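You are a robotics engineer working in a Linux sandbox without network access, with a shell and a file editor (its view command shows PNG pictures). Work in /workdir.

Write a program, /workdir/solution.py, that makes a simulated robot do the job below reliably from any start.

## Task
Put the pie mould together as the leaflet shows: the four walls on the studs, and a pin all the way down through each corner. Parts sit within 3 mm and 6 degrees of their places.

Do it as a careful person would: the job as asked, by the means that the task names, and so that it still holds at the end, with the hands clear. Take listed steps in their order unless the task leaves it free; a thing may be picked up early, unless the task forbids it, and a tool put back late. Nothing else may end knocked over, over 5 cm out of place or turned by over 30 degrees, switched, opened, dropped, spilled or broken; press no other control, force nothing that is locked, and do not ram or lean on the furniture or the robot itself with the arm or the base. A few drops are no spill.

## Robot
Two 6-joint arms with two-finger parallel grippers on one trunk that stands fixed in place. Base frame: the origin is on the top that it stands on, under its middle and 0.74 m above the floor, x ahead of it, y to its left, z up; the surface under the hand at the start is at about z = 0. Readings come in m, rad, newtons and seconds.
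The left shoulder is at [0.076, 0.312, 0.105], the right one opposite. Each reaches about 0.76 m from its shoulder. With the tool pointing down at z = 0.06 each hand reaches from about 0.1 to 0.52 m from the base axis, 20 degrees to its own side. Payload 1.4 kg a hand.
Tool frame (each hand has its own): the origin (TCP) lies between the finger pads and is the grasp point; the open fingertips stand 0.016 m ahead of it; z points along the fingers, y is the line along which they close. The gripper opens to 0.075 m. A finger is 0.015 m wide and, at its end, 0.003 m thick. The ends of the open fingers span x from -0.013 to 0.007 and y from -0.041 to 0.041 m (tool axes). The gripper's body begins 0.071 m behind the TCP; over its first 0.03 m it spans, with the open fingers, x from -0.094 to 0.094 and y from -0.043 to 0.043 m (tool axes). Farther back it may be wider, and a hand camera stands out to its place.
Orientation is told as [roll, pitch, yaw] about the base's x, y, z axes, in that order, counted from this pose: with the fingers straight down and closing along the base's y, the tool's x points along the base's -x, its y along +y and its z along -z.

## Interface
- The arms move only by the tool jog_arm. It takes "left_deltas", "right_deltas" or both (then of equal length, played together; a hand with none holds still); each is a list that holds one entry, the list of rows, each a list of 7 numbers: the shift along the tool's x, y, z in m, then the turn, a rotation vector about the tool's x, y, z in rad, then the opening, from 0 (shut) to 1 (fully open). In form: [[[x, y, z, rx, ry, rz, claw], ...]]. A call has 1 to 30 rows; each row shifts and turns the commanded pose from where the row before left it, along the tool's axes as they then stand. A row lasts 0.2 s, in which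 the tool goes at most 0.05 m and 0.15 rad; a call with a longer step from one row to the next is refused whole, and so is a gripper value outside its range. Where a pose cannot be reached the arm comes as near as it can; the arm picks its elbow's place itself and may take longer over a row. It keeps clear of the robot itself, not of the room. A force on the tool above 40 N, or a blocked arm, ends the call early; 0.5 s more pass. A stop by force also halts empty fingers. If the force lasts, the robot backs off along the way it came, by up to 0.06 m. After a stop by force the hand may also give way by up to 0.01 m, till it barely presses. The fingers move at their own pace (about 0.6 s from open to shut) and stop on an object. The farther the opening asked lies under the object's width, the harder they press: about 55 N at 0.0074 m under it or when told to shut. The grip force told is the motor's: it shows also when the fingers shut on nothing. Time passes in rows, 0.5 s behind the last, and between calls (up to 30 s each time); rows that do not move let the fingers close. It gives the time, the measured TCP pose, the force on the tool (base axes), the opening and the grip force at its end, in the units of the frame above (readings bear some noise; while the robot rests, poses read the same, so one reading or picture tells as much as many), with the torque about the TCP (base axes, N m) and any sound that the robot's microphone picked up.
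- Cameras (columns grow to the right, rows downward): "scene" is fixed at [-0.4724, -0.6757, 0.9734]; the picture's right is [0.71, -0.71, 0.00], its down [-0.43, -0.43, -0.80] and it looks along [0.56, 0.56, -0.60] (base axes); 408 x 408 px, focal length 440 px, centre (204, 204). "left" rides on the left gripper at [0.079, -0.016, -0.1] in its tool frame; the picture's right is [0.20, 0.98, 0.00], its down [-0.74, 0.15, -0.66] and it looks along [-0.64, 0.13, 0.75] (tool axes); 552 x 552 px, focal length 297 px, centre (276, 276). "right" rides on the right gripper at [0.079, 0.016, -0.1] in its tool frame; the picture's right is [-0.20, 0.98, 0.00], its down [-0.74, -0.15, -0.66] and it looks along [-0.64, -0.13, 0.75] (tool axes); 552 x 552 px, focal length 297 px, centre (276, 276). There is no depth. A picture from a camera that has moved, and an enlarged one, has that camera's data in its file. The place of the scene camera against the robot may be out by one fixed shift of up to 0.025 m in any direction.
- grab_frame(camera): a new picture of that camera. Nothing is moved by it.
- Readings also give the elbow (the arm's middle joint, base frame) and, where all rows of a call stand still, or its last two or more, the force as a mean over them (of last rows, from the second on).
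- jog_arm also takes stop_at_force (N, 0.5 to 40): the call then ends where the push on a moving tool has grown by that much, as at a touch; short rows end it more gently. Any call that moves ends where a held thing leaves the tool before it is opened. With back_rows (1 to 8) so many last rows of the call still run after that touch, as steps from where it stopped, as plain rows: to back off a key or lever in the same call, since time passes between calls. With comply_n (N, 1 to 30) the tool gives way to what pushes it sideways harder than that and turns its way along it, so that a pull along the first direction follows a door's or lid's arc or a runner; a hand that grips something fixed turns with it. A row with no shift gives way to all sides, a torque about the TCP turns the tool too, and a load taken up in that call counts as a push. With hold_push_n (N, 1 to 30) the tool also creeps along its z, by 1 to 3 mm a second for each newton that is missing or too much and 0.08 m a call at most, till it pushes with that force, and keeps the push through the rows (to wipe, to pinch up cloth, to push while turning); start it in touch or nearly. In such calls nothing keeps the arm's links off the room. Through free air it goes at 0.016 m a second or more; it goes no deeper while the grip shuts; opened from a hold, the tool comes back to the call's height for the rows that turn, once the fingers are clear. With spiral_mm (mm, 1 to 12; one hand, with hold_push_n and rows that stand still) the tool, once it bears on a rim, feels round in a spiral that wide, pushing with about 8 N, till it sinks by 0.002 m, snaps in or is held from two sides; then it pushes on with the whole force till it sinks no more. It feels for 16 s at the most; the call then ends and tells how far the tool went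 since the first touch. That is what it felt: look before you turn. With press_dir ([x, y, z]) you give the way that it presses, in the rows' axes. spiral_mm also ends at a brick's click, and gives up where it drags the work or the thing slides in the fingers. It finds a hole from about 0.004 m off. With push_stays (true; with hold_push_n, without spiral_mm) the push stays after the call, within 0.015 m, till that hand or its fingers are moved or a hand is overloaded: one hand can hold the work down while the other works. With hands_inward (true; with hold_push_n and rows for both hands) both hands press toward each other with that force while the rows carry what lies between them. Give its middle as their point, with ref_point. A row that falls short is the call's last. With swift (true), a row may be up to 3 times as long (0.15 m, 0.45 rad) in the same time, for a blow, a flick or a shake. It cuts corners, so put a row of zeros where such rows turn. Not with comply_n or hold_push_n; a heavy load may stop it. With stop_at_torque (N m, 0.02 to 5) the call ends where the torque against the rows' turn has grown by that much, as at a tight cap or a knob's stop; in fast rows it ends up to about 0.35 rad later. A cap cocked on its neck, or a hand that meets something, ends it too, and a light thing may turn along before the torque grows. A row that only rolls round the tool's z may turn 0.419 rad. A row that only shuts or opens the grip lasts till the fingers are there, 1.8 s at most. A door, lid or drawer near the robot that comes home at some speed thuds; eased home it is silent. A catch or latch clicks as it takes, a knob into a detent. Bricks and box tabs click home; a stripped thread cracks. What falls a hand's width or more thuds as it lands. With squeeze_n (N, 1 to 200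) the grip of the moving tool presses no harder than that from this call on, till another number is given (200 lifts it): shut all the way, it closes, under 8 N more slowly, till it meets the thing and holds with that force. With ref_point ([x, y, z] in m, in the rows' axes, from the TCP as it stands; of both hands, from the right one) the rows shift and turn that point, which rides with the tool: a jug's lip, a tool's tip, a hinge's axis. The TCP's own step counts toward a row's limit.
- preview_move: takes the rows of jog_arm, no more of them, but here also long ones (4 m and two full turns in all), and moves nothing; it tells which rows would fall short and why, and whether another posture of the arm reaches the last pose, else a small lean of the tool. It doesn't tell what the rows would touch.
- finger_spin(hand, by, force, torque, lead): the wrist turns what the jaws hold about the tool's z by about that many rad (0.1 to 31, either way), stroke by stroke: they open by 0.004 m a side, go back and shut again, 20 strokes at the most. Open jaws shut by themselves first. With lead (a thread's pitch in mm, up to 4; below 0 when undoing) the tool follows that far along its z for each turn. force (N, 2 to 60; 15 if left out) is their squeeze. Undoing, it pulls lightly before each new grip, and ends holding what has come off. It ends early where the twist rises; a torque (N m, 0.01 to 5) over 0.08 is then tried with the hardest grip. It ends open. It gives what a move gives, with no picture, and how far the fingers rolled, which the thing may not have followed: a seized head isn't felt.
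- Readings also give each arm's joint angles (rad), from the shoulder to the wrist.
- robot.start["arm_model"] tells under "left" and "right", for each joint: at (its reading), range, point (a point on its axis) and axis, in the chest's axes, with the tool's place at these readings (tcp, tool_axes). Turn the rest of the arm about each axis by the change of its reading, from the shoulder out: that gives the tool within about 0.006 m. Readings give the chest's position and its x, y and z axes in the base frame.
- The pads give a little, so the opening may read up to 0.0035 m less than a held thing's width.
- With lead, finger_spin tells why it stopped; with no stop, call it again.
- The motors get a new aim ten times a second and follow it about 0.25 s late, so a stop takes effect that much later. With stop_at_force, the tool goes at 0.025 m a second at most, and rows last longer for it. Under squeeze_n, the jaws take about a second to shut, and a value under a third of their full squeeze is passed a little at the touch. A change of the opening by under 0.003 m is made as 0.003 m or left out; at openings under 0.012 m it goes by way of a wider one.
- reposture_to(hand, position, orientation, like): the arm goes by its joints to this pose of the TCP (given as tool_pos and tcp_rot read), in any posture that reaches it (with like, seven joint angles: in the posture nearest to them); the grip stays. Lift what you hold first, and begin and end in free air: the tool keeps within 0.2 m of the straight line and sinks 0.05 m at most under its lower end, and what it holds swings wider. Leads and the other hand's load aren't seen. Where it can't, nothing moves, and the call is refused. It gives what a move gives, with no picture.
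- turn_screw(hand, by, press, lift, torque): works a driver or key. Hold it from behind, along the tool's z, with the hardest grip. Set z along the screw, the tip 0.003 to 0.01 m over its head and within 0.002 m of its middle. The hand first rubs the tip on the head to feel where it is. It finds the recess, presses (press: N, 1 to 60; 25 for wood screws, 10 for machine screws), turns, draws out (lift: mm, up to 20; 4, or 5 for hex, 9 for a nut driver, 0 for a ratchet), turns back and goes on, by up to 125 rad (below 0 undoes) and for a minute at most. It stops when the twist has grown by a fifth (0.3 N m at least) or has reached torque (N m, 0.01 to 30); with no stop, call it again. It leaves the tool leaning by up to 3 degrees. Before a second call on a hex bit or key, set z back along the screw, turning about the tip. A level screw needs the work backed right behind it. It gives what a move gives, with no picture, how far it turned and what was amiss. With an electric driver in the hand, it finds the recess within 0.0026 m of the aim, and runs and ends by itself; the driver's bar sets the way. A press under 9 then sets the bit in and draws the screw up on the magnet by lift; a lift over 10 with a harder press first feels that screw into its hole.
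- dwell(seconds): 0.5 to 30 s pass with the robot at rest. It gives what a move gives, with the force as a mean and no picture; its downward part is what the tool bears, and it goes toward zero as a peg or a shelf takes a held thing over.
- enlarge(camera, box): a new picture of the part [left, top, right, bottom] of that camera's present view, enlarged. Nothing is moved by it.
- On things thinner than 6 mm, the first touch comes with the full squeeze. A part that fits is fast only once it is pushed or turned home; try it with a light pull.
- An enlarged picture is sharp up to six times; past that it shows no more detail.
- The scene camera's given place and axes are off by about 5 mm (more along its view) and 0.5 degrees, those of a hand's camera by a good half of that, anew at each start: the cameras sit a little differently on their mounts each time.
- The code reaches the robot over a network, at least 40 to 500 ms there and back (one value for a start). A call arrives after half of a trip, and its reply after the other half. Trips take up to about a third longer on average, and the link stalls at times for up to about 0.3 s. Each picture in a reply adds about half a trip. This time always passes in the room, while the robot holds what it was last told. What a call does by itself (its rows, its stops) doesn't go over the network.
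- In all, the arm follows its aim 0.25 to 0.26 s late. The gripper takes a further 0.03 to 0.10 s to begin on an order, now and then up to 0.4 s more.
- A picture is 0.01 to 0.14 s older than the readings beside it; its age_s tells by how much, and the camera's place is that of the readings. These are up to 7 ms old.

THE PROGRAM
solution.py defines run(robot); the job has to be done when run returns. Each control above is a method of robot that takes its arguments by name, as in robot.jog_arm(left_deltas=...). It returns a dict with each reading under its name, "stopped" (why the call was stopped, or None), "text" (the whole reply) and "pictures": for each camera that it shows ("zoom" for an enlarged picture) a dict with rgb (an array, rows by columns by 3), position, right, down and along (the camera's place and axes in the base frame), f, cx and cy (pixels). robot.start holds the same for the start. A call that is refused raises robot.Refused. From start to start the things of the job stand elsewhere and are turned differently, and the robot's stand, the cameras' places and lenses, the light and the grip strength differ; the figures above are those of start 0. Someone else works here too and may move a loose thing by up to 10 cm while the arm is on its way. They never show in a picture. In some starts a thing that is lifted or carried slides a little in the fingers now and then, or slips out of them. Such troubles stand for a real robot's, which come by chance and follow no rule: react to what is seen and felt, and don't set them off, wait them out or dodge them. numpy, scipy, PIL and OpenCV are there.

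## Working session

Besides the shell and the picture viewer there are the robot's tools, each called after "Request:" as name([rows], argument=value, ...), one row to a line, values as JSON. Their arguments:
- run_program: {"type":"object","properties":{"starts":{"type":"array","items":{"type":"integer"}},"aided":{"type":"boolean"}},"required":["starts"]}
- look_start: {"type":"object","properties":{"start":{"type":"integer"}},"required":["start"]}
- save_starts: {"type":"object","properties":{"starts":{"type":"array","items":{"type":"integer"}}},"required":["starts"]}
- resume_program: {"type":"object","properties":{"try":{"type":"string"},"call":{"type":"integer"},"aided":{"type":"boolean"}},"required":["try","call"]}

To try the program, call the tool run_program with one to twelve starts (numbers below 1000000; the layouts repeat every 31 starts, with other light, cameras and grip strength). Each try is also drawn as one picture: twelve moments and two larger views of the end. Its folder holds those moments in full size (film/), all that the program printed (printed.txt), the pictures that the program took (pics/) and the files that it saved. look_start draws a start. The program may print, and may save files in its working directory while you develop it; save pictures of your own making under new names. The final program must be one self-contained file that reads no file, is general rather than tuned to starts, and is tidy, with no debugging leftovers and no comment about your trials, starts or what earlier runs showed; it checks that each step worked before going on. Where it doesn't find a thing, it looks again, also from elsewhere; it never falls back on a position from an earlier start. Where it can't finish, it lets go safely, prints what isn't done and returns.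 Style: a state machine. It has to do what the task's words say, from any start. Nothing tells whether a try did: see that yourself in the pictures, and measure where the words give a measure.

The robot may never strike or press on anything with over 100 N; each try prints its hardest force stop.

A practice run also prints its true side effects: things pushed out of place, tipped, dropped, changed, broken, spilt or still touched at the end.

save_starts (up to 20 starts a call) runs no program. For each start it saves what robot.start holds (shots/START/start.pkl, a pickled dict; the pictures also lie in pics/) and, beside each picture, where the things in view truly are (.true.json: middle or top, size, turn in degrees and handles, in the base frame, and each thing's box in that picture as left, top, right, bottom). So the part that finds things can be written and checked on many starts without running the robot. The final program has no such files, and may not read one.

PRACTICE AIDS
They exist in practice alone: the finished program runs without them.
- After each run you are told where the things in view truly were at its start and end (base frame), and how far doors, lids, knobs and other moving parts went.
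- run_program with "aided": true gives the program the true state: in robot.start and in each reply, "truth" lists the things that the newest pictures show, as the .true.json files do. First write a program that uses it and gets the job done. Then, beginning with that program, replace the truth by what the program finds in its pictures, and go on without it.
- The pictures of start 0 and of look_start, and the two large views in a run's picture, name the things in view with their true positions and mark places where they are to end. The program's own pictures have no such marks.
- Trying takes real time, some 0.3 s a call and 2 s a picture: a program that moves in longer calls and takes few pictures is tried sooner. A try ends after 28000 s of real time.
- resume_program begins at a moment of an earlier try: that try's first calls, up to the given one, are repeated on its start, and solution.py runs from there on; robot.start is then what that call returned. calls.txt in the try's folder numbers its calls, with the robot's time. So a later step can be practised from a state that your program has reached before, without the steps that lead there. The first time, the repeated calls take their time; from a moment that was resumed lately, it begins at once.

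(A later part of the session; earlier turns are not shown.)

```bash
cd /workdir; cat src/h_job.py
```

```text
# ------------------------------------------------------------------ the job, as a state machine

SURVEY = np.array([(-0.8, -0.25, 1.75, 1.45, 0.0, 0.0), (-0.03, -0.22, 1.63, 1.4, 0.76, -1.82),
                   (0.79, -0.56, 2.08, 1.47, 0.76, -1.83), (0.95, -0.2, 1.76, 1.49, 0.61, -1.37),
                   (0.01, -0.29, 1.7, 1.48, -0.69, 1.58), (-0.31, -0.06, 1.67, 1.46, -0.69, 1.86),
                   (-0.92, -0.36, 1.52, 1.47, -0.32, 1.81)])
# Heights over its place at which a part is lined up by eye, each with how closely, and how it goes on down.
PAUSES = {LONG_WALL: [(0.018, 0.9 * MM)], SHORT_WALL: [(0.036, 1.8 * MM), (0.016, 0.9 * MM)],
          PIN: [(0.062, 1.2 * MM)]}
PRESS = 0.003
DESCENT = {LONG_WALL: (-PRESS,), SHORT_WALL: (-PRESS,), PIN: (0.038, 0.012, -PRESS)}
FINGER_POINTS = np.array([(0, 0, 0.016), (0.02, 0, 0), (-0.02, 0, 0)])
PATIENCE = 4  # setbacks with a part in the hand, before it is put down and taken anew
MOST_SETBACKS, MOST_STATES = 25, 220


class Job:
    """The states are the methods from survey to give_up; each returns the next one."""

    def __init__(self, robot):
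        self.scene = Scene(robot)
        self.rig, self.belief, self.planner = self.scene.rig, self.scene.belief, Planner(self.scene)
        self.step, self.place, self.searches = None, None, 0

    def run(self):
        state, passed, setbacks = self.survey, 0, 0
        while state and setbacks < MOST_SETBACKS + 4:
            if (passed > MOST_STATES or setbacks >= MOST_SETBACKS) and state != self.finish:
                state = self.give_up
            try:
                state, passed = state(), passed + 1
            except (Setback, self.rig.robot.Refused) as trouble:
                print(f'Setback in {state.__name__}: {trouble}.')
                self.planner.caution += 3 * MM * isinstance(trouble, Cramped)
                state, setbacks = self.recover, setbacks + 1
        undone = [f'{len(self.scene.free_slots(shape))} of {count} {NAMES[shape]}s'
                  for shape, count in NEEDED.items() if self.scene.free_slots(shape)]
        print('Not in place: ' + ', '.join(undone) if undone else 'The pie mould is put together.')

    def survey(self):
        """Look over the whole table with both hands' cameras, from other places each time."""
        arms, views = self.rig.arms, []
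        if self.scene.bodies:
            for arm in arms:
                self.park(arm)
        else:
            self.rig.play({arm: [arm.q - (0, 0.3, 0, 0, 0, 0)] for arm in arms})
        for arm in arms:
            self.rig.set_opening(arm, 0)
        for q in SURVEY + (REST - SURVEY) * self.scene.rng.uniform(0, 0.25 * min(self.searches, 1), SURVEY.shape):
            self.rig.play({arm: [mirrored(arm, q)] for arm in arms})
            views += [self.scene.capture(arm) for arm in arms]
        self.rig.play({arm: [mirrored(arm, REST)] for arm in arms})
        self.searches += 1
        self.scene.discover(views)
        return self.inspect if self.scene.fitted() else self.choose

    def choose(self):
        """Take the leaflet's steps in their order, but first clear the mould of loose parts."""
        missing, due = self.scene.missing(), self.scene.due()
        if missing and self.searches < 2:
            return self.survey
        if due is None:
            return self.inspect
        loose = [part for part in self.scene.every(*NEEDED) if part.slot is None]
        parts = [part for part in loose if part.shape is due]
        if FLOOR in missing or not parts:
            self.searches = 1
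            raise Setback(f'a {NAMES[FLOOR if FLOOR in missing else due]} is not to be seen')
        parts = [part for part in loose if self.scene.in_mould(part)][:1] or parts
        self.step = self.planner.next_step(parts, self.scene.free_slots(parts[0].shape))
        return self.fetch

    def fetch(self):
        """Look closely at the part, take it and lift it."""
        part, arm = self.step.part, self.step.arm
        self.park(self.rig.other(arm))
        if not self.spot(arm, part, corners(part)):
            self.lose(part)
        self.step = self.planner.next_step([part], [self.step.slot])
        arm = self.step.arm
        self.park(self.rig.other(arm))
        self.grasp(arm, part, self.step.grip)
        lifted = pick_way(arm, part.shape, arm.pose)[-1]
        if part.shape is PIN and self.step.grip.upright:
            self.ease_out(arm, part)
        self.rig.glide(arm, lifted)
        return self.carry

    def carry(self):
        """See how the part sits in the fingers, and decide what the hand can do with it."""
        arm, part = self.step.arm, self.step.part
        seen = self.look(arm, [part], corners(part))[part].seen
        seen = seen or self.spot(self.rig.other(arm), part, corners(part))
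        if part.shape is not self.scene.due() or not (seen or part.shape is PIN):
            return self.set_aside
        if not self.step.grip.upright:
            return self.hand_over
        options = []
        for slot in self.scene.free_slots(part.shape):
            costs, places = self.planner.slot_costs(arm, part, slot, inv(part.local)[None])
            options.append((costs[0] + 5 * (slot != self.step.slot), slot, places[0]))
        cost, slot, self.place = min(options, key=lambda option: option[0])
        if cost == np.inf or (slot != self.step.slot and part.shape in WALLS and cost > DETOUR):
            return self.set_aside
        self.step.slot = slot
        return self.line_up

    def hand_over(self):
        """Pass a part that was lying to the other hand, which takes it from its top."""
        giver, part, width = self.step.arm, self.step.part, self.step.grip.width
        taker, meeting = self.rig.other(giver), self.planner.meeting(self.step, inv(part.local))
        if meeting is None:
            return self.set_aside
        posture, grip = meeting
        self.park(taker)
        self.travel(giver, posture)
        self.look(giver, [part])
        if not self.spot(taker, part, corners(part)):
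            return self.set_aside
        self.grasp(taker, part, grip)
        self.step.arm, self.step.grip = taker, grip
        self.let_go(giver, width + 0.016)
        self.park(giver)
        return self.carry

    def set_aside(self):
        """Put the part down on a free spot, to take it anew."""
        self.put_down()
        return self.choose

    def line_up(self):
        """Bring the part over its place and line it up there, watched by both cameras."""
        arm, part, floor = self.step.arm, self.step.part, self.scene.floor
        helper, (first, closely) = self.rig.other(arm), PAUSES[part.shape][0]
        guides = [floor] + (self.scene.hinge_walls(self.place) if part.shape is PIN else [])
        for wall in guides[1:]:
            self.belief.loosen(wall, SEATED[wall.shape] / 2)
        self.travel(arm, arm.solve(self.tool_over(HOVER[part.shape])))
        self.look(arm, guides + [part])
        if self.misalignment(HOVER[part.shape]) > 0.015:
            return self.carry
        self.rig.settle(arm, self.tool_over(APPROACH[part.shape]), self.aim_points(), 3 * MM)
        self.rig.settle(arm, self.tool_over(first), self.aim_points(), closely)
        lane = arm.solve(np.array([*backed(self.tool_over(0), 0, 1), self.tool_over(0.04)]))
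        if not self.spot(helper, part, apply(part.pose, AIM_POINTS[part.shape]), guides, lane):
            raise Setback(f'the {NAMES[part.shape]} is not to be seen in the fingers')
        self.look(arm, guides + [part], apply(part.pose, AIM_POINTS[part.shape]))
        for height, closely in PAUSES[part.shape]:
            self.align(height, closely, guides)
        if self.planner.put_costs(arm, part, inv(part.local), floor.pose @ self.place, least=-2 * MM) == np.inf:
            raise Setback(f'the {NAMES[part.shape]} has turned in the fingers')
        return self.lower

    def lower(self):
        """Lower the part into its place, and let go once it is down."""
        arm, part, floor = self.step.arm, self.step.part, self.scene.floor
        for height in DESCENT[part.shape]:
            self.descend(self.tool_over(height))
            if height == DESCENT[PIN][0]:
                self.watch_both([floor])
                if self.misalignment(height) > 0.006:
                    raise Setback('the pin has missed the hole')
        self.belief.loosen(floor, PUSHED / 150)
        if part.shape in WALLS:
            self.watch_both([floor])
            if self.scene.berth(part, floor, SLOTS[part.shape], 1.5) is None:
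                raise Setback(f'the {NAMES[part.shape]} does not sit on the studs')
        self.belief.put(part, floor, self.place, SEATED[part.shape])
        self.let_go(arm, RELEASE)
        return self.check

    def check(self):
        """See that the part sits in its place now that the fingers are off it."""
        part, helper = self.step.part, self.rig.other(self.step.arm)
        if not self.sitting(helper, [part]):
            self.examine(helper, part)
        part.slot = self.step.slot
        return self.choose

    def inspect(self):
        """Go over all fitted parts again."""
        doubtful = self.scene.fitted()
        for arm in self.rig.arms:
            if doubtful:
                self.park(self.rig.other(arm))
                self.watch(arm, doubtful, np.vstack([corners(part) for part in doubtful]))
                sitting = self.sitting(arm, doubtful)
                doubtful = [part for part in doubtful if part not in sitting]
        for part in doubtful:
            self.examine(max(self.rig.arms, key=lambda arm: arm.side * part.pose[Y, 3]), part)
        return self.choose if any(map(self.scene.free_slots, NEEDED)) else self.finish

    def finish(self):
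        """Take the hands clear."""
        for arm in self.rig.arms:
            self.park(arm)

    def recover(self):
        """Get clear of everything, and go on with what the hands still hold."""
        self.get_clear()
        if not any(arm.load for arm in self.rig.arms):
            return self.choose
        part, grip = self.step.part, self.step.grip
        self.belief.put(part, self.step.arm, grip.flat(part.local), grip.doubt)
        self.step.setbacks += 1
        if self.step.setbacks < PATIENCE:
            return self.carry
        self.planner.discourage(part.shape, grip)
        return self.set_aside

    def give_up(self):
        self.get_clear()
        if any(arm.load for arm in self.rig.arms):
            self.step.setbacks += PATIENCE
            self.put_down()
        return self.finish

    # Looks that the states share.

    def look(self, arm, bodies, points=None):
        """Take a picture, enlarged around the points, and fit the bodies in it."""
        view = self.scene.capture(arm, points)
        return {body: self.scene.observe(view, body) for body in bodies}

    def watch(self, arm, bodies, points, keep_off=None, shun=()):
        self.rig.set_opening(arm, 0)
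        for posture in self.planner.viewpoints(arm, bodies, points, keep_off, shun):
            with suppress(NoWay):
                self.travel(arm, posture)
                break

    def spot(self, arm, part, points, guides=(), keep_off=None):
        """Look at a part, from elsewhere too if need be, and tell whether it was seen."""
        bodies, shun = [*guides, part], []
        holder = [part.parent] if part.parent in self.scene.bodies and part.parent not in guides else []
        for attempt in range(3):
            self.watch(arm, bodies, points, keep_off, shun)
            if self.look(arm, holder + bodies, None if attempt == 1 else points)[part].seen:
                return True
            shun.append(arm.camera.pose[:3, 3])
        return False

    def watch_both(self, guides):
        arm, part = self.step.arm, self.step.part
        points = apply(part.pose, AIM_POINTS[part.shape])
        fits = [self.look(each, guides + [part], points) for each in (self.rig.other(arm), arm)]
        for body in (self.scene.floor, part):
            if not any(fit[body].seen for fit in fits):
                raise Setback(f'the {NAMES[body.shape]} is not where it should be')

    def sitting(self, arm, parts):
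        """Those of the parts that a new picture shows all the way down in their places."""
        view = self.scene.capture(arm, np.vstack([corners(part) for part in parts]))
        self.scene.observe(view, self.scene.floor)
        return [part for part in parts if self.scene.sits(view, part)]

    def examine(self, arm, part):
        """Look closely at a part that should sit in its place, from several sides if need be."""
        self.park(self.rig.other(arm))
        shun = []
        for _ in range(3):
            self.watch(arm, [self.scene.floor, part], corners(part), shun=shun)
            if self.sitting(arm, [part]):
                return
            shun.append(arm.camera.pose[:3, 3])
        part.slot = None
        self.belief.loosen(part, STUCK[part.shape] + ASKEW / 4)
        raise Setback(f'the {NAMES[part.shape]} does not sit in its place')

    def lose(self, part):
        self.scene.forget(part)
        self.searches = 0
        raise Setback(f'the {NAMES[part.shape]} is not where it was')

    # Moves that the states share.

    def tool_over(self, height):
        """The tool's pose with the held part at this height over its place."""
        shape, aside = self.step.part.shape, (0, 0)
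        if shape is SHORT_WALL and height > 0.03:
            aside = SIDESTEP * self.place[:2, Y]
        if shape is PIN:
            walls = [wall for wall in self.scene.hinge_walls(self.place) if wall.shape is SHORT_WALL or height < 0.03]
            aside = self.scene.lead_in(self.place, walls)
        T = self.scene.floor.pose @ shift(*aside, height) @ self.place @ inv(self.step.part.local)
        return tipped(self.step.arm, T) if height > APPROACH[shape] else T

    def align(self, height, closely, guides):
        """Move and look in turn, until the held part hangs right over its place."""
        name = NAMES[self.step.part.shape]
        for _ in range(5):
            if self.misalignment(height) > 0.015:
                raise Setback(f'the {name} or the mould has moved')
            if self.misalignment(height) < closely:
                return
            self.rig.settle(self.step.arm, self.tool_over(height), self.aim_points(), 0.65 * closely)
            self.watch_both(guides)
        if self.misalignment(height) > 2.2 * closely:
            raise Setback(f'the {name} does not line up')

    def descend(self, T):
        self.rig.glide(self.step.arm, T, 0.004)
        if self.rig.miss(self.step.arm, T, self.aim_points())[:, Z].mean() > 0.008:
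            raise Setback(f'the {NAMES[self.step.part.shape]} does not go down')

    def aim_points(self):
        return apply(self.step.part.local, AIM_POINTS[self.step.part.shape])

    def misalignment(self, height):
        return norm(self.rig.miss(self.step.arm, self.tool_over(height), self.aim_points())[:, :2]).max()

    def travel(self, arm, goal):
        """Go through free air, and send an idle other arm out of the way if need be."""
        if joint_room(goal) < 0:
            raise Setback(f'the {arm.name} arm cannot reach that far')
        self.rig.drop_trim(arm)
        other = self.rig.other(arm)
        may_yield = other.load is None and not np.array_equal(goal, mirrored(arm, REST))
        if may_yield and self.planner.gaps(arm, goal[None], arm.hand(), [], self.planner.volume(other)) < 0.03:
            self.park(other)
        try:
            path = self.planner.route(arm, goal)
        except NoWay:
            if not may_yield:
                raise
            self.park(other)
            path = self.planner.route(arm, goal)
        self.rig.play({arm: np.repeat(path, 2, 0)}, 0.6 if arm.load else 1.0)

    def park(self, arm):
        if norm(self.rig.aimed(arm) - mirrored(arm, REST)) > 0.05:
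            self.travel(arm, mirrored(arm, REST))

    def grasp(self, arm, part, grip):
        """Come at the part along the fingers, look once more, and shut them on it."""
        try:
            self.reach_for(arm, part, grip)
        except Setback:
            self.planner.discourage(part.shape, grip)
            raise
        arm.load, self.rig.other(arm).load = part, None

    def reach_for(self, arm, part, grip):
        self.rig.set_opening(arm, grip.opening)
        self.travel(arm, arm.solve(pick_way(arm, part.shape, part.pose @ grip.pose)[2]))
        fit = self.look(arm, [part])[part]
        T, near, stand_off, _ = pick_way(arm, part.shape, part.pose @ grip.pose, grip.upright)
        off = norm(self.rig.miss(arm, stand_off, FINGER_POINTS)).max()
        if off > 0.015 or (fit.count > 25 and fit.quality < 0.33):
            raise Setback(f'the {NAMES[part.shape]} has moved')
        self.rig.settle(arm, near, FINGER_POINTS, 1.5 * MM)
        self.rig.glide(arm, T @ shift(z=PRESS * grip.grounded), 0.006)
        if not grip.grounded:
            self.rig.settle(arm, T, FINGER_POINTS, 1.2 * MM)
        self.rig.grip(arm, 0)
        if not self.rig.holds(arm) or abs(self.rig.width[arm] - grip.width) > 5 * MM:
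            self.let_go(arm, grip.opening)
            raise Setback(f'the fingers missed the {NAMES[part.shape]}')
        self.belief.put(part, arm, grip.flat(inv(T) @ part.pose), grip.doubt)

    def ease_out(self, arm, pin):
        """Rock a pin as it rises; wedged in its hole, it would lift the board and weigh the arm down."""
        low, high = arm.pose, shift(z=0.022) @ arm.pose
        for attempt in range(3):
            if attempt:
                self.rig.glide(arm, low)
            self.rig.rock(arm, (pin.pose @ shift(z=-0.052))[:3, 3], 0.012)
            self.rig.glide(arm, high)
            if self.rig.miss(arm, high, FINGER_POINTS)[:, Z].mean() > -0.004:
                break

    def let_go(self, arm, opening):
        arm.load = None
        self.rig.grip(arm, opening)
        self.rig.glide(arm, arm.pose @ shift(z=-STAND_OFF))

    def put_down(self):
        """Put the held part on a free spot or, if that has failed again and again, right below."""
        arm, part = self.step.arm, self.step.part
        if self.step.setbacks < 2 * PATIENCE:
            place = self.lower_aside(arm, part)
        else:
            place = self.planner.landing(arm)
            self.rig.glide(arm, shift(z=-PRESS) @ place @ inv(part.local), 0.004)
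        self.belief.put(part, None, place, spread(2, 2))
        self.scene.seat(part)
        self.let_go(arm, self.step.grip.width + RELEASE)

    def lower_aside(self, arm, part):
        """Lower the held part onto a free spot or into a free post, and tell its pose there."""
        place = self.planner.spare_place(self.step)
        guide = min(self.scene.every(FLOOR, *STANDS), key=lambda body: norm((body.pose - place)[:2, 3]))
        place = inv(guide.pose) @ place

        def over(height):
            return shift(z=height) @ guide.pose @ place @ inv(part.local)

        self.travel(arm, arm.solve(tipped(arm, over(HOVER[part.shape]))))
        self.rig.settle(arm, over(0.045), self.aim_points(), 3 * MM)
        self.spot(self.rig.other(arm), part, corners(part), [guide], arm.solve(backed(over(0), 0, 1)))
        self.look(arm, [guide, part])
        self.rig.settle(arm, over(0.038), self.aim_points(), 1 * MM)
        for height in (0.018, -PRESS):
            self.descend(over(height))
        return over(0) @ part.local

    def get_clear(self):
        """Open empty hands and draw them back, then lift what is held out of harm's way."""
        for arm in sorted(self.rig.arms, key=lambda arm: arm.load is not None):
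            if arm.load and not self.rig.holds(arm):
                part, arm.load = arm.load, None
                self.lose(part)
            if arm.load is None and self.rig.holds(arm):
                self.rig.grip(arm, self.rig.width[arm] + RELEASE)
            if self.planner.gaps(arm, arm.q[None], arm.hand(), self.scene.besides(arm.load)) < 0.012:
                ways = shift(z=np.array([0.07, 0.035])) @ arm.pose if arm.load else backed(arm.pose, 1, 0.5)
                for way in ways[joint_room(arm.solve(ways)) > 0.01][:1]:
                    self.rig.glide(arm, way)


def run(robot):
    Job(robot).run()
```

```bash
cd /workdir; cat src/a_geom.py src/d_filter.py
```

```text
"""Put the pie mould together: the long walls, the short walls, then a pin through each corner.

The hand cameras find the parts by matching outline models to the edges in their pictures. One
Kalman filter keeps the parts' poses together with the arms' joint errors and the cameras' mounts,
so every look also corrects the arms. A planner picks the hand, the grip and a clear way. The state
machine at the end of the file does the job and checks each step by eye. Units: m and rad, but part
drawings are in mm.
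"""
from contextlib import suppress
from dataclasses import dataclass
from functools import lru_cache
from itertools import combinations, permutations, product

import cv2
import numpy as np
from scipy.optimize import linear_sum_assignment
from scipy.spatial.distance import cdist
from scipy.spatial.transform import Rotation

MM, DEG = 1e-3, np.pi / 180
X, Y, Z = range(3)


# ------------------------------------------------------------------ poses (4 x 4, may be stacked)

def shift(x=0.0, y=0.0, z=0.0):
    T = np.zeros(np.broadcast(x, y, z).shape + (4, 4)) + np.eye(4)
    T[..., X, 3], T[..., Y, 3], T[..., Z, 3] = x, y, z
    return T


def turn(axis, angle):
    i, j = (axis + 1) % 3, (axis + 2) % 3
    T = np.zeros(np.shape(angle) + (4, 4)) + np.eye(4)
    T[..., i, i] = T[..., j, j] = np.cos(angle)
    T[..., j, i], T[..., i, j] = np.sin(angle), -np.sin(angle)
    return T


def pose(rotation, position):
    T = shift(*position)
    T[:3, :3] = rotation.as_matrix()
    return T


def from_twist(twist):
    return pose(Rotation.from_rotvec(twist[3:]), twist[:3])


def to_twist(T):
    return np.r_[T[:3, 3], Rotation.from_matrix(T[:3, :3]).as_rotvec()]


def inv(T):
    return np.linalg.inv(T)


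def norm(v):
    return np.linalg.norm(v, axis=-1)


def apply(T, points):
    return points @ np.swapaxes(T[..., :3, :3], -1, -2) + T[..., None, :3, 3]


def adjoint(T):
    R = T[:3, :3]
    return np.block([[R, np.cross(T[:3, 3], R.T).T], [np.zeros((3, 3)), R]])


def transfer(cov, T):
    """The covariance of a twist in the frame T, told in the frame that T is given in."""
    return adjoint(T) @ cov @ adjoint(T).T


def heading(T):
    return np.arctan2(T[Y, X], T[X, X])


def spread(mm, degrees):
    """Covariance of a twist from its standard deviations (one number or three each)."""
    return np.diag(np.r_[np.full(3, MM) * mm, np.full(3, DEG) * degrees] ** 2)


# ------------------------------------------------------------------ the robot's build

SIDES = {'left': 1, 'right': -1}
SHOULDER = (0.06, 0.3, 0.1052)
LINKS = [(Z, (0.02, 0, 0)), (Y, (0, 0, 0.264)), (Y, (-0.06, 0, 0.245)),
         (Y, (0, 0, 0.0741)), (X, (0, 0, 0)), (Z, (0.044, 0, 0.1662))]
# The elbow's range is cut short where the arm would be straight or folded tight, and the shoulder's
# where it leans so far back that the arm's weight no longer takes up its play.
JOINT_LOW = np.array([-2.58, -0.85, 0.485, -1.535, -1.535, -2.059])
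JOINT_HIGH = np.array([2.58, 2.059, 2.85, 1.535, 1.535, 2.059])
FULL_OPENING = 0.075
TOOL_DOWN = turn(Y, np.pi)
MOUNTS = {'left': from_twist((0.0786, -0.0164, -0.1004, -0.5996, -0.4879, 1.3036)),
          'right': from_twist((0.0786, 0.0162, -0.0992, -0.5151, -0.632, 1.6895))}

# Sections of a finger in the tool frame: z, least x, greatest x, thickness (mm).
FINGER = np.array([(16, -3, 4, 2), (11, -9, 4.5, 2.5), (0, -17, 5, 3.5), (-14, -31, 5, 6),
                   (-32, -52, 6, 13), (-41, -75, 6, 18), (-46, -94, 7, 22), (-66, -94, 7, 26)])
PALM = np.array([(-94, 8), (-48, 48), (-92, -66)])


def joint_frames(side, q):
    """The frames of the six joints and, last, of the tool."""
    frames = [shift(SHOULDER[X], SHOULDER[Y] * side, SHOULDER[Z])]
    for i, (axis, link) in enumerate(LINKS):
        frames.append(frames[-1] @ turn(axis, q[..., i]) @ shift(*link))
    return frames


def forward(side, q):
    return joint_frames(side, q)[-1]


def inverse(side, T):
    """Joint angles for tool poses; NaN where they are out of reach."""
    upper, fore, wrist = (norm(np.array(LINKS[i][1])) for i in (1, 2, 3))
    crank = np.arctan2(-LINKS[2][1][X], LINKS[2][1][Z])
    w = T[..., :3, 3] - T[..., :3, :3] @ LINKS[5][1] - np.multiply(SHOULDER, (1, side, 1))
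    swing = np.arctan2(w[..., Y], w[..., X])
    M = turn(Z, -swing) @ T
    pitch = np.arctan2(M[..., X, Z], M[..., Z, Z]) % (2 * np.pi)
    out = norm(w[..., :2]) - LINKS[0][1][X] - wrist * np.sin(pitch)
    up = w[..., Z] - wrist * np.cos(pitch)
    cosine = (out ** 2 + up ** 2 - upper ** 2 - fore ** 2) / (2 * upper * fore)
    bend = np.arccos(np.where(abs(cosine) < 1, cosine, np.nan))
    lean = np.arctan2(out, up) - np.arctan2(fore * np.sin(bend), upper + fore * np.cos(bend))
    return np.stack([swing, lean, bend + crank, pitch - lean - bend - crank,
                     -np.arcsin(np.clip(M[..., Y, Z], -1, 1)),
                     np.arctan2(M[..., Y, X], M[..., Y, Y])], -1)


def joint_room(q, leeway=0.0):
    """How far the nearest joint is from its limit; below 0 where there is no such posture."""
    return np.nan_to_num((np.minimum(q - JOINT_LOW, JOINT_HIGH - q) + leeway).min(-1), nan=-1.0)


def finger_balls(opening):
    """Balls (x, y, z, radius) that fill the two fingers, in the tool frame."""
    balls = []
    for z in (15, 11, 6, 0, -7, -14, -22, -31, -40, -52):
        low, high, thick = (np.interp(-z, -FINGER[:, 0], FINGER[:, i]) for i in (1, 2, 3))
        count = max(2, int((high - low) / (thick + 7)) + 1)
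        for x, side in product(np.linspace(low + thick / 2, high - thick / 2, count), (-1, 1)):
            balls.append((x, side * (opening / MM + thick) / 2, z, thick / 2))
    return np.array(balls) * MM


def body_balls(side):
    """Balls that fill the gripper's body and the camera on its stalk, in the tool frame."""
    palm = [(x, y, -79, 15) for x in (-81, -56, -31, -6) for y in (-35, -12, 12, 35)]
    motor = [(-44, 0, z, 33) for z in (-110, -138, -166)] + [(-83, 0, -105, 18)]
    camera = [(x, -0.2 * side * x, -112, 7) for x in (5, 25, 45, 62)] + [(86, -18 * side, -108, 20)]
    return np.array(palm + motor + camera) * MM


def hand_balls(side, opening):
    return np.vstack([finger_balls(opening), body_balls(side)])


def hand_pieces(opening):
    """Corner points of convex pieces that make up the fingers and the palm."""
    pieces = [np.array(list(product(*PALM))) * MM]
    for side, pair in product((-1, 1), zip(FINGER, FINGER[1:])):
        pieces.append(MM * np.array([(x, side * (opening / MM / 2 + y), z) for z, low, high, thick
                                     in pair for x in (low, high) for y in (0, thick)]))
    return pieces


def carry(T, balls):
    """Balls moved by one or more poses."""
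    centres = apply(T, balls[..., :3])
    return np.concatenate([centres, np.broadcast_to(balls[..., 3:], centres.shape[:-1] + (1,))], -1)


UPPER_ARM = np.array([(0, 0, z, 46) for z in range(0, 265, 44)]) * MM
FOREARM = np.array([(-60, 0, z, 36) for z in range(0, 246, 35)]) * MM
WRIST = np.array([(0, y, 0, 38) for y in (-22, 22)] + [(x, 0, 74, 38) for x in (-45, -75)]) * MM
LINK_BALLS = len(UPPER_ARM) + len(FOREARM) + len(WRIST)
FOOT_HEIGHT, FOOT_RADIUS = 0.04, 0.095  # a ball around the arm's foot that the robot keeps its hand out of


def arm_balls(side, q, hand):
    """Balls that fill the whole arm in postures q, given those of its hand in the tool frame."""
    frames = joint_frames(side, q)
    links = [carry(frames[i] @ turn(Y, q[..., i]), balls)
             for i, balls in ((1, UPPER_ARM), (2, FOREARM), (3, WRIST))]
    return np.concatenate(links + [carry(frames[-1], hand)], -2)


# ------------------------------------------------------------------ what is known, and how well

JOINT_OFFSET = np.array([0.7, 0.8, 0.9, 3.0, 2.4, 3.4]) * DEG
JOINT_WANDER = np.array([0.08, 0.12, 0.15, 0.25, 0.2, 0.25]) * DEG


class Body:
    """Something with an uncertain pose relative to its parent (None: the base frame)."""

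    def __init__(self, belief, parent, T, cov, shape=None):
        self.parent, self.local, self.shape, self.slot = parent, T, shape, None
        self.block = belief.add(self, cov)

    @property
    def pose(self):
        return self.local if self.parent is None else self.parent.pose @ self.local

    def motion(self, size):
        """How its pose (as a twist in the base frame) depends on the filter's states."""
        J = np.zeros((6, size)) if self.parent is None else self.parent.motion(size)
        J[:, self.block] += adjoint(self.pose)
        return J

    def correct(self, change):
        self.local = self.local @ from_twist(change[self.block])


class Arm:
    """An arm whose true joint angles are its readings, a fixed offset and a part that wanders."""

    def __init__(self, belief, name, q):
        self.name, self.side, self.q, self.belief = name, SIDES[name], q, belief
        self.offset, self.wander = np.zeros(6), np.zeros(6)
        self.block = belief.add(self, np.diag(np.r_[JOINT_OFFSET, JOINT_WANDER] ** 2))
        self.stand = Body(belief, None, shift(z=-2 * MM) @ turn(Y, -0.5 * DEG),
                          spread((11, 6, 3), (0.45, 0.55, 0.01)))
        self.camera = Body(belief, self, MOUNTS[name], spread(3, 0.35))
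        self.opening, self.load = FULL_OPENING, None

    @property
    def error(self):
        return self.offset + self.wander

    @property
    def pose(self):
        return self.pose_at(self.q)

    def pose_at(self, q):
        return self.stand.pose @ forward(self.side, q + self.error)

    def solve(self, T):
        """The joint readings at which the tool truly stands at T."""
        return inverse(self.side, inv(self.stand.pose) @ T) - self.error

    def hand(self):
        """Balls of the hand and what it holds, in the tool frame."""
        balls = hand_balls(self.side, self.opening)
        if self.load is None:
            return balls
        return np.vstack([balls, carry(self.load.local, self.load.shape.balls)])

    def balls(self, q, hand):
        return carry(self.stand.pose, arm_balls(self.side, q + self.error, hand))

    def motion(self, size):
        frames = joint_frames(self.side, self.q + self.error)
        screws = [adjoint(self.stand.pose @ frame)[:, 3 + axis] for frame, (axis, _) in zip(frames, LINKS)]
        J = self.stand.motion(size)
        J[:, self.block] = np.tile(np.transpose(screws), 2)
        return J

    def correct(self, change):
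        self.offset = self.offset + change[self.block][:6]
        self.wander = self.wander + change[self.block][6:]

    def stumble(self):
        """Allow that the joints have wandered much farther than they mostly do."""
        self.belief.fade(self.block[6:], 1, np.diag((4 * JOINT_WANDER) ** 2))

    def moved_to(self, q):
        kept = np.exp(-norm(q - self.q) / 1.5 - 0.003)
        self.q, self.wander = q, kept * self.wander
        self.belief.fade(self.block[6:], kept, np.diag(JOINT_WANDER ** 2) * (1 - kept ** 2))


class Belief:
    """Kalman filter over the errors of all arms and bodies."""

    def __init__(self):
        self.members, self.cov = [], np.zeros((0, 0))

    def add(self, member, cov):
        block = len(self.cov) + np.arange(len(cov))
        self.members.append(member)
        self.cov = np.pad(self.cov, (0, len(cov)))
        self.fade(block, 0, cov)
        return block

    def fade(self, block, kept, cov):
        self.cov[block] *= kept
        self.cov[:, block] *= kept
        self.cov[np.ix_(block, block)] += cov

    def put(self, body, parent, T, cov):
        body.parent, body.local = parent, T
        self.fade(body.block, 0, cov)

    def loosen(self, body, cov):
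        self.fade(body.block, 1, cov)

    def relate(self, a, b):
        """b's pose in a's frame, and how its twist depends on the states."""
        size = len(self.cov)
        return inv(a.pose) @ b.pose, adjoint(inv(b.pose)) @ (b.motion(size) - a.motion(size))

    def doubt(self, a, b):
        G = self.relate(a, b)[1]
        return G @ self.cov @ G.T

    def fuse(self, a, b, fit):
        """Take in a measurement of b's pose, made with a taken to be where it is believed."""
        measured = inv(a.pose) @ fit.pose
        damping = np.linalg.inv(np.eye(6) + fit.information @ spread(0.12, 0.08))
        information, gradient = damping @ fit.information, damping @ fit.gradient
        change = np.zeros(len(self.cov))
        for _ in range(3):
            T, G = self.relate(a, b)
            miss = to_twist(inv(measured) @ T) - G @ change
            step = self.gain(G, information) @ (gradient - information @ miss) - change
            change += step
            for member in self.members:
                member.correct(step)
        self.learn(G, information)

    def gain(self, G, information):
        return self.cov @ G.T @ np.linalg.inv(np.eye(6) + information @ G @ self.cov @ G.T)

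    def learn(self, G, information):
        cov = self.cov - self.gain(G, information) @ information @ G @ self.cov
        self.cov = (cov + cov.T) / 2
```

```bash
cd /workdir; cat src/f_scene.py; cat dev/dbg.py; cat dev/ed.py
```

```text
# ------------------------------------------------------------------ finding and following things

NEEDED = {LONG_WALL: 2, SHORT_WALL: 2, PIN: 4}
NAMES = {FLOOR: 'mould floor', LONG_WALL: 'long wall', SHORT_WALL: 'short wall', PIN: 'pin',
         LEAFLET: 'leaflet', **{shape: 'parts board' for shape in STANDS}}
# How the parts stand or lie on a level surface, and (roll, pitch) where an edge props them up.
TILTS = {LONG_WALL: (0, 90, -100), SHORT_WALL: (0, 90, -95), PIN: (93,)}
PROPPED = {LONG_WALL: [(roll, pitch) for roll in (-14, 0, 14, 90, -100) for pitch in (-5, 5)],
           SHORT_WALL: [(-14, 0), (14, 0), (0, -12), (0, 12), (75, 0), (107, 0), (-80, 0), (-110, 0)],
           PIN: [(80, 0), (105, 0)]}
TABLE_AREA = np.array([(0.08, -0.62), (0.68, 0.72)])
FINEST_ZOOM = 3 / MM

# How far a part may be off when it sits in its place, when it has stuck on its way down and when it
# lies askew; how a thing may be pushed over the table, and how it may slide between the pads.
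SEATED = {LONG_WALL: spread((0.6, 0.6, 0.15), (0.5, 0.1, 0.6)),
          SHORT_WALL: spread((0.6, 0.6, 0.15), (0.8, 0.3, 1.8)), PIN: spread((0.9, 0.9, 0.3), (1, 1, 8))}
STUCK = {LONG_WALL: spread((1.5, 1.5, 4), (3, 2, 1)), SHORT_WALL: spread((1.5, 1.5, 4), (3, 4, 2)),
         PIN: spread((0.1, 0.1, 6), 0.1)}
ASKEW, TWIRLED = spread(3, 4), spread(0.5, (0.5, 0.5, 20))
PUSHED, SLID = spread((8, 8, 0.3), (0.1, 0.1, 6)), spread((3.5, 0.1, 3.5), (0.2, 6, 0.2))


def resting(shape, roll, pitch=0):
    """The pose of a shape that is tilted so far and rests with its middle over the origin."""
    T = turn(Y, pitch * DEG) @ turn(X, roll * DEG) @ shift(*-shape.extent.mean(0))
    return shift(z=-(apply(T, shape.points)[:, Z] - abs(shape.radius)).min()) @ T


def corners(body):
    return apply(body.pose, body.shape.corners)


def evidence(fit):
    return (fit.quality - 0.33) * np.sqrt(fit.count)


class Scene:
    """The bodies whose places are known, and the looking that keeps them known."""

    def __init__(self, robot):
        self.belief, self.rng = Belief(), np.random.default_rng(0)
        self.rig, self.bodies, self.lost = Rig(robot, self.belief), [], []

    @property
    def floor(self):
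        return self.every(FLOOR)[0]

    def every(self, *shapes):
        return [body for body in self.bodies if body.shape in shapes]

    def besides(self, *bodies):
        return [body for body in self.bodies if body not in bodies]

    def fitted(self):
        return [body for body in self.bodies if body.slot is not None]

    def missing(self):
        return [shape for shape in NAMES if len(self.every(shape)) < NEEDED.get(shape, 1)]

    def free_slots(self, shape):
        taken = [part.slot for part in self.every(shape)]
        return [slot for slot in range(NEEDED[shape]) if slot not in taken]

    def due(self):
        """The kind of part that the leaflet asks for next."""
        return next(filter(self.free_slots, NEEDED), None)

    def in_mould(self, part):
        points = apply(inv(self.floor.pose) @ part.pose, part.shape.points)
        return (abs(points[:, :2]) < FLOOR.extent[1, :2]).all(1).any()

    def add(self, shape, T, cov):
        self.bodies.append(Body(self.belief, None, T, cov, shape))
        return self.bodies[-1]

    def forget(self, part):
        self.bodies.remove(part)
        self.lost.append((part.shape, part.pose))

    def berth(self, part, holder, places, lenience):
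        """Which of the places in the holder's frame the part is at, if any."""
        points = SEAT_POINTS[part.shape]
        misses = apply(inv(holder.pose) @ part.pose, points) - apply(places, points)
        misses[..., Z] *= np.where(misses[..., Z] < 0, 0.4, 1)
        found = np.flatnonzero((norm(misses / (2.8 * MM, 2.8 * MM, 2 * MM)) < lenience).all(1))
        return int(found[0]) if len(found) else None

    def seat(self, part, lenience=1.0):
        """Tie a part to the slot or the post in which it is seen to sit."""
        holders = [(self.floor, SLOTS[part.shape])]
        holders += [(board, STANDS[board.shape]) for board in self.every(*STANDS) if part.shape is PIN]
        for holder, places in holders:
            index = self.berth(part, holder, places, lenience)
            if index is not None:
                spin = heading(inv(holder.pose @ places[index]) @ part.pose) * (part.shape is PIN)
                self.belief.put(part, holder, places[index] @ turn(Z, spin), SEATED[part.shape])
                part.slot = index if holder is self.floor else None

    def hinge_walls(self, place):
        """The fitted walls whose knuckles take a pin at this place."""
        return [wall for wall in self.fitted() if wall.shape in WALLS and (inv(wall.local) @ place)[Y, 3] > 0]

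    def lead_in(self, place, walls):
        """How far beside its place a pin meets the knuckles of these walls, as they stand."""
        offsets = []
        for wall in walls:
            along, up = (CORNER[Y], WALL_TOP) if wall.shape is SHORT_WALL else (CORNER[X], WALL_TOP / 2)
            mouths = apply(wall.local, np.array([(x, KNUCKLE_OUT, up) for x in (-along, along)]) * MM)
            offsets.append(min(mouths[:, :2] - place[:2, 3], key=norm))
        return np.mean(offsets, 0) if offsets else np.zeros(2)

    # Following known things.

    def mask_robot(self, lens, arm):
        lens.pose = arm.camera.pose
        lens.uncover()
        for each in self.rig.arms:
            links = arm_balls(each.side, each.q + each.error, body_balls(each.side))
            lens.cover([apply(each.pose, piece) for piece in hand_pieces(each.opening)],
                       carry(each.stand.pose, links[:LINK_BALLS] if each is arm else links))

    def looks_of(self, body):
        """The shape to match for a body, and the bodies that may hide it."""
        parts = self.fitted() if body.shape is FLOOR else []
        return Assembly(body, parts) if parts else body.shape, self.besides(body, *parts)

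    def foresee(self, arm, q, bodies):
        """What a picture from this posture would tell about each of the bodies."""
        present, arm.q = arm.q, q
        lens = self.rig.lens(arm)
        self.mask_robot(lens, arm)
        outlines = [Outline(lens, body.shape, body.pose, self.besides(body)) for body in bodies]
        arm.q = present
        return [(outline.pull.T * outline.trust(0.5)) @ outline.pull for outline in outlines]

    def capture(self, arm, points=None):
        """A picture, enlarged around the points where they fill little of it."""
        box = None
        if points is not None:
            lens, seen = self.rig.lens(arm), apply(inv(arm.camera.pose), points)
            pixels, scale = lens.pixels(seen), lens.f / max(seen[:, Z].mean(), 0.05)
            side = max(np.ptp(pixels, axis=0).max() + 0.09 * scale, lens.size * scale / FINEST_ZOOM)
            if side < 0.75 * lens.size:
                corner = np.clip((pixels.min(0) + pixels.max(0) - side) / 2, 0, lens.size - side).astype(int)
                box = [*corner.tolist(), *(corner + int(side)).tolist()]
        view = View(self.rig.picture(arm, box), arm, self.rig.state())
        self.mask_robot(view, arm)
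        return view

    def observe(self, view, body, may_move=True):
        """Fit a body in a view and learn from it."""
        camera, (shape, screens) = view.arm.camera, self.looks_of(body)
        view.pose = camera.pose
        slack = self._slack(view, body) if may_move else None
        if slack is not None and body.parent in self.rig.arms:
            self.belief.loosen(body, slack / 100)
        cov = 2 * self.belief.doubt(camera, body) + spread(0.4, 0.3)
        fit = fit_shape([view], shape, body.pose, cov, screens, self.rng)
        # The less likely the pose that was found, the clearer its edges have to be.
        change = to_twist(inv(body.pose) @ fit.pose)
        fit.quality -= np.clip(0.01 * (change @ np.linalg.solve(cov, change) - 6), 0, 0.1)
        if slack is not None and fit.count > 12 and fit.quality < 0.66:
            near = fit_shape([view], shape, body.pose, cov + slack, screens, self.rng)
            rivals = [near] if near.quality > max(fit.quality + 0.07, 0.49) else []
            if max(fit.quality, near.quality) < 0.55:
                far = [fit_shape([view], shape, T, cov + slack / 2, screens, self.rng)
                       for T in self._far_guesses(view, body)]
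                rivals += [other for other in far if other.quality > max(fit.quality + 0.12, 0.5)
                           and other.count > 0.3 * len(body.shape.points)
                           and self._has_room(body.shape, other.pose, screens)]
            rivals = [other for other in rivals if other.count > 0.6 * fit.count]
            if rivals:
                fit = max(rivals, key=evidence)
                body.local = body.local @ inv(body.pose) @ fit.pose
                self.belief.loosen(body, slack)
                if body.shape is FLOOR:
                    view.arm.stumble()
        if fit.seen:
            self.belief.fuse(camera, body, fit)
        return fit

    def sits(self, view, part):
        """Whether a view shows the part all the way down, though the fit starts from higher up."""
        view.pose, points = view.arm.camera.pose, SEAT_POINTS[part.shape]
        cov = self.belief.doubt(view.arm.camera, part) + spread(0.4, 0.3) + STUCK[part.shape]
        fit = fit_shape([view], part.shape, part.pose @ shift(z=4 * MM), cov, self.besides(part), self.rng)
        miss = apply(inv(self.floor.pose) @ fit.pose, points) - apply(part.local, points)
        return fit.seen and miss[:, Z].max() < 2.5 * MM and norm(miss[:, :2]).max() < 3 * MM

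    def _slack(self, view, body):
        """How a body may have moved since it was last seen, if the view can tell."""
        if body.parent is None:
            pushed = transfer(PUSHED, inv(body.pose) @ shift(*corners(body).mean(0)))
            return pushed + ASKEW / 2 if body.shape in NEEDED else pushed
        if body.parent in self.rig.arms:
            return None if body.shape is PIN and body.parent is view.arm else transfer(SLID, inv(body.local))
        if body.parent is self.floor:
            return ASKEW if body.slot is None else None
        return TWIRLED

    def _far_guesses(self, view, body):
        """Where a body may be that has swung in the fingers, turned in its hole or been moved."""
        if body.parent in self.rig.arms:
            return body.parent.pose @ turn(Y, np.array([-40, -18, 18, 40]) * DEG) @ body.local
        if body.parent is not None:
            return body.pose @ turn(Z, np.array([-45, 45, 90]) * DEG) if body.shape is PIN else []
        centre = corners(body).mean(0)[:2]
        chart = Chart([view], centre - 0.13, centre + 0.13)
        return [T for _, T in chart.search(body.shape, shift(*-centre) @ body.pose, 0, 3, 75 * DEG)]

    # Finding missing things.

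    def review(self, views, bodies, may_move=False):
        """Go through earlier views again, to learn where their cameras were."""
        present = self.rig.state()
        for view in views:
            self.rig.restore(view.state)
            view.pose = view.arm.camera.pose
            for body in bodies:
                if len(Outline(view, body.shape, body.pose).weight) > 70:
                    self.observe(view, body, may_move)
            self.mask_robot(view, view.arm)
        self.rig.restore(present)

    def discover(self, views):
        """Add the missing things that the views show, the large ones first."""
        known = FLOOR not in self.missing()
        if not known and not self._find_floor(views):
            return
        self.review(views, self.every(FLOOR, *STANDS), known)
        boards = [shape for shape in STANDS if shape in self.missing()]
        if boards:
            chart = self._chart(views)
            guesses = [(shape, T) for shape in boards for _, T in chart.search(shape, np.eye(4), 0, 3)]
            self._admit(views, guesses, spread((8, 8, 0.3), (0.05, 0.05, 2)), 2 * PUSHED)
            self.review(views, self.every(FLOOR, *STANDS))
        if LEAFLET in self.missing():
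            guesses = [(LEAFLET, T) for _, T in self._chart(views).search(LEAFLET, LEAFLET_REST, 0.5, 2)]
            self._admit(views, guesses, spread((8, 25, 4), 2), spread(4, 1))
        self._find_parts(views, WALLS)
        if PIN in self.missing():
            holes = [T for board in self.every(*STANDS) for T in board.pose @ STANDS[board.shape]]
            holes += [self.floor.pose @ T for T in SLOTS[PIN] if len(self.hinge_walls(T)) == 2]
            spins = SPINS[:6] if known else SPINS[:1]
            guesses = [(PIN, T) for hole in holes for T in hole @ spins if self._has_room(PIN, T, self.bodies)]
            self._admit(views, guesses, spread(2, (2, 2, 8)), spread(2, 3))
        self._find_parts(views, (PIN,))

    def _find_floor(self, views):
        """The arms' errors aren't known yet, so each view is searched on its own."""
        found = []
        for view in views:
            _, T = Chart([view], *TABLE_AREA).search(FLOOR, np.eye(4), 0.4, 1)[0]
            found.append(fit_shape([view], FLOOR, T, spread(12, 4), (), self.rng))
            if sum(evidence(fit) > 4 for fit in found) > 1:
                break
        fit = max(found, key=evidence)
        if evidence(fit) > 3:
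            T = shift(*fit.pose[:2, 3]) @ turn(Z, heading(fit.pose))
            return self.add(FLOOR, T, spread((25, 25, 0.3), (0.05, 0.05, 5)))

    def _find_parts(self, views, shapes, propped=False):
        """Search again after each find, as the edges of a clear part may have outshone another."""
        shapes = [shape for shape in shapes if shape in self.missing()]
        if not shapes:
            return
        chart, guesses = self._chart(views), [(shape, T) for shape, T in self.lost if shape in shapes][-2:]
        for shape in shapes:
            rests = [shift(z=z) @ resting(shape, tilt) for tilt in TILTS[shape] for z in (0, BOARD_TOP * MM)]
            rests += [resting(shape, *tilts) for tilts in PROPPED[shape] if propped]
            found = [guess for rest in rests for guess in chart.search(shape, rest, 0, 4)]
            guesses += [(shape, T) for _, T in sorted(found, key=lambda guess: -guess[0])[:2 * len(rests) + 4]]
        known = len(self.bodies)
        self._admit(views, guesses, spread(4, 3.5), spread(2.5, 2), 1.5 if propped else 3)
        if len(self.bodies) > known or not propped:
            self._find_parts(views, shapes, True)

    def _chart(self, views):
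        """A chart without the edges that known bodies account for."""
        for view in views:
            for body in self.bodies:
                if body.shape is LEAFLET:
                    view.cover([corners(body)])
                else:
                    view.cover_edges(Outline(view, body.shape, body.pose, self.besides(body)))
        return Chart(views, *TABLE_AREA)

    def _admit(self, views, guesses, doubt, cov, least=1.5):
        """Fit each guess to all views, and add the clearest that have room among the known bodies."""
        fits = [(shape, fit_shape(views, shape, T, doubt, self.bodies, self.rng)) for shape, T in guesses]
        for shape, fit in fits:
            if shape not in NEEDED:
                apart = [fit_shape([view], shape, fit.pose, spread(5, 1), self.bodies, self.rng)
                         for view in views]
                fit.quality = np.average([f.quality for f in apart], weights=[f.count + 1e-9 for f in apart])
        for shape, fit in sorted(fits, key=lambda pair: -evidence(pair[1])):
            if shape in self.missing() and evidence(fit) > least and self._has_room(shape, fit.pose, self.bodies):
                body = self.add(shape, fit.pose, cov)
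                if shape in NEEDED:
                    self.seat(body, 2.5)

    def _has_room(self, shape, T, bodies):
        points = shape.points[shape.points[:, Z] > -0.025]
        for body in bodies:
            own = apply(inv(body.pose) @ T, points)
            low, high = body.shape.extent
            if body.shape is shape or (body.slot is None and (shape in NEEDED) == (body.shape in NEEDED)):
                clash = ((own > low - 2 * MM) & (own < high + 2 * MM)).all(1)
            else:
                clash = body.shape.distance(own) < -3.5 * MM
            if clash.mean() > 0.06:
                return False
        return shape not in NEEDED or apply(T, points)[:, Z].min() > -8 * MM


# ---- development logging
import pickle, time, traceback
LOG=open('log.txt','w');DUMP=[];CLOCK=[0.];TR={}
def log(*a):print('%6.1f'%CLOCK[0],*a,file=LOG,flush=True)
def tw(T):return ' '.join('%.1f'%v for v in to_twist(T)/[MM,MM,MM,DEG,DEG,DEG])
def nm(b):return NAMES[b.shape].replace('mould ','').replace(' wall','')+str(b.block[0]//6-8)
def key(sh):return [k for k in NAMES].index(sh)
def wrap(cls,name,after=None,before=None):
    f=getattr(cls,name)
    def g(*a,**k):
        x=before(*a,**k) if before else None
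        r=f(*a,**k)
        if after:after(r,x,*a,**k)
        return r
    g.__name__=name;setattr(cls,name,g)
def _cap(v,x,sc,arm,points=None):
    v.n=len(DUMP);DUMP.append(dict(png=cv2.imencode('.png',v.rgb)[1],f=v.f,c=v.centre+.5,free=cv2.imencode('.png',v.free)[1],arm=arm.name,state=v.state,t=CLOCK[0],truth=TR.get('t'),obs=[]))
wrap(Scene,'capture',_cap)
def _ob0(sc,v,b,slack=None):return b.pose,v.arm.camera.pose,sc.belief.doubt(v.arm.camera,b),[(key(o.shape),o.pose) for o in sc.besides(b)],[(key(o.shape),o.local) for o in sc.fitted()]
QUIET=[False]
def _ob(f,x,sc,v,b,slack=None):
    DUMP[v.n]['obs'].append(dict(shape=key(b.shape),prior=x[0],cam=x[1],cov=x[2],screens=x[3],fitted=x[4],pose=f.pose,q=f.quality,n=f.count,slack=slack,held=isinstance(b.parent,Arm)))
    if not QUIET[0]:log('   v%d %s x%.1f %s q%.2f n%d%s d[%s]'%(v.n,v.arm.name[0],v.f/297,nm(b),f.quality,f.count,'' if f.seen else ' UNSEEN',tw(inv(x[0])@f.pose)),('hold[%s]'%tw(b.local@JOB.step.grip.pose)) if isinstance(b.parent,Arm) else '')
wrap(Scene,'observe',_ob,_ob0)
def _d1(r,x,sc,*a,**k):
    QUIET[0]=False
    for b in sc.bodies:log('   found',nm(b),corners(b).mean(0).round(3),'yaw %.0f tilt %.0f'%(heading(b.pose)/DEG,np.arctan2(b.pose[2,1],b.pose[2,2])/DEG),b.slot,'on',b.parent and nm(b.parent))
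wrap(Scene,'discover',_d1,lambda *a,**k:QUIET.__setitem__(0,True))
def _ti(r,x,rig,reply):
    CLOCK[0]=reply['time_s'];rig.last=reply
    if reply['stopped']:log('   STOP',reply['stopped'])
wrap(Rig,'_take_in',_ti)
def _gl(r,x,rig,arm,T,*a,**k):log('   glide',arm.name[0],'miss',((arm.pose-T)[:3,3]*1000).round(1),'%.1fdeg'%(size_of(inv(T)@arm.pose)[1]/DEG),'F',np.round(rig.last[arm.name+'_contact_force']))
wrap(Rig,'glide',_gl)
wrap(Job,'grasp',None,lambda j,arm,part,g:log('  grasp',arm.name,nm(part),'grip[%s]'%tw(g.pose),g.opening,'up' if g.upright else 'gnd' if g.grounded else 'flange'))
wrap(Rig,'grip',lambda r,x,rig,arm,o,**k:log('   grip',arm.name[0],o,'->',rig.last[arm.name+'_grip_width'],rig.last[arm.name+'_gripper_force']))
wrap(Planner,'route',lambda r,x,p,arm,goal:log('   route',arm.name[0],len(r),goal.round(2)))
def _so(r,x,sc,part,holder,places,*a):
    if holder.shape is FLOOR and not QUIET[0]:T=inv(holder.pose)@part.pose;S=min(places,key=lambda S:norm((S-T)[:3,3]));log('   berth',nm(part),r,tw(inv(S)@T))
wrap(Scene,'berth',_so)
_fs=fit_shape;LF=[None]
def fit_shape(*a):LF[0]=_fs(*a);return LF[0]
def _sits(r,x,sc,v,p):
    f=LF[0];log('   sits v%d'%v.n,nm(p),r,'q%.2f n%d d[%s] spin %.0f'%(f.quality,f.count,tw(inv(p.pose)@f.pose),heading(p.local)/DEG))
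    DUMP[v.n]['obs'].append(dict(shape=key(p.shape),prior=p.pose,cam=v.pose,cov=None,screens=[(key(o.shape),o.pose) for o in sc.besides(p)],fitted=[],pose=f.pose,q=f.quality,n=f.count,slack=None,held=False))
wrap(Scene,'sits',_sits)
def _st(name):
    def b(j):
        s=j.step;log(name.upper(),*([nm(s.part),s.arm.name,'slot',s.slot,'cost %.1f'%s.cost,'grip[%s]'%tw(s.grip.pose),s.grip.opening] if s and name in('fetch','line_up','hand_over','set_aside') else []))
    return b
for _n in('survey','fetch','hand_over','set_aside','line_up','lower','check','inspect','recover','give_up','finish'):wrap(Job,_n,None,_st(_n))
_print=print
def print(*a,**k):
    if 'file' not in k:log('PRINT',*a)
    _print(*a,**k)
class Proxy:
    def __init__(s,r):s.r=r;s.start=r.start;s.Refused=r.Refused;s.n=0
    def __getattr__(s,name):
        def call(**k):
            r=getattr(s.r,name)(**k);s.n+=1;TR['t']=r.get('truth')
            if 'sound' in r.get('text','').lower() or 'hear' in r.get('text','').lower():log('   SOUND',[l for l in r['text'].splitlines() if 'sound' in l.lower() or 'hear' in l.lower()])
            return r
        return call
def run(robot):
    global JOB
    JOB=Job(Proxy(robot))
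    try:JOB.run()
    except Exception:log(traceback.format_exc());_print(traceback.format_exc()[-600:])
    finally:
        log('cpu',time.process_time());pickle.dump(DUMP,open('dump.pkl','wb'))
A,B_,C,D,E_,F,G,H=['/workdir/src/'+n+'.py' for n in 'a_geom b_shapes c_vision d_filter e_rig f_scene g_plan h_job'.split()]
def sub(f,a,b):
    s=open(f).read();assert s.count(a)==1,(f,s.count(a),a);open(f,'w').write(s.replace(a,b))
```

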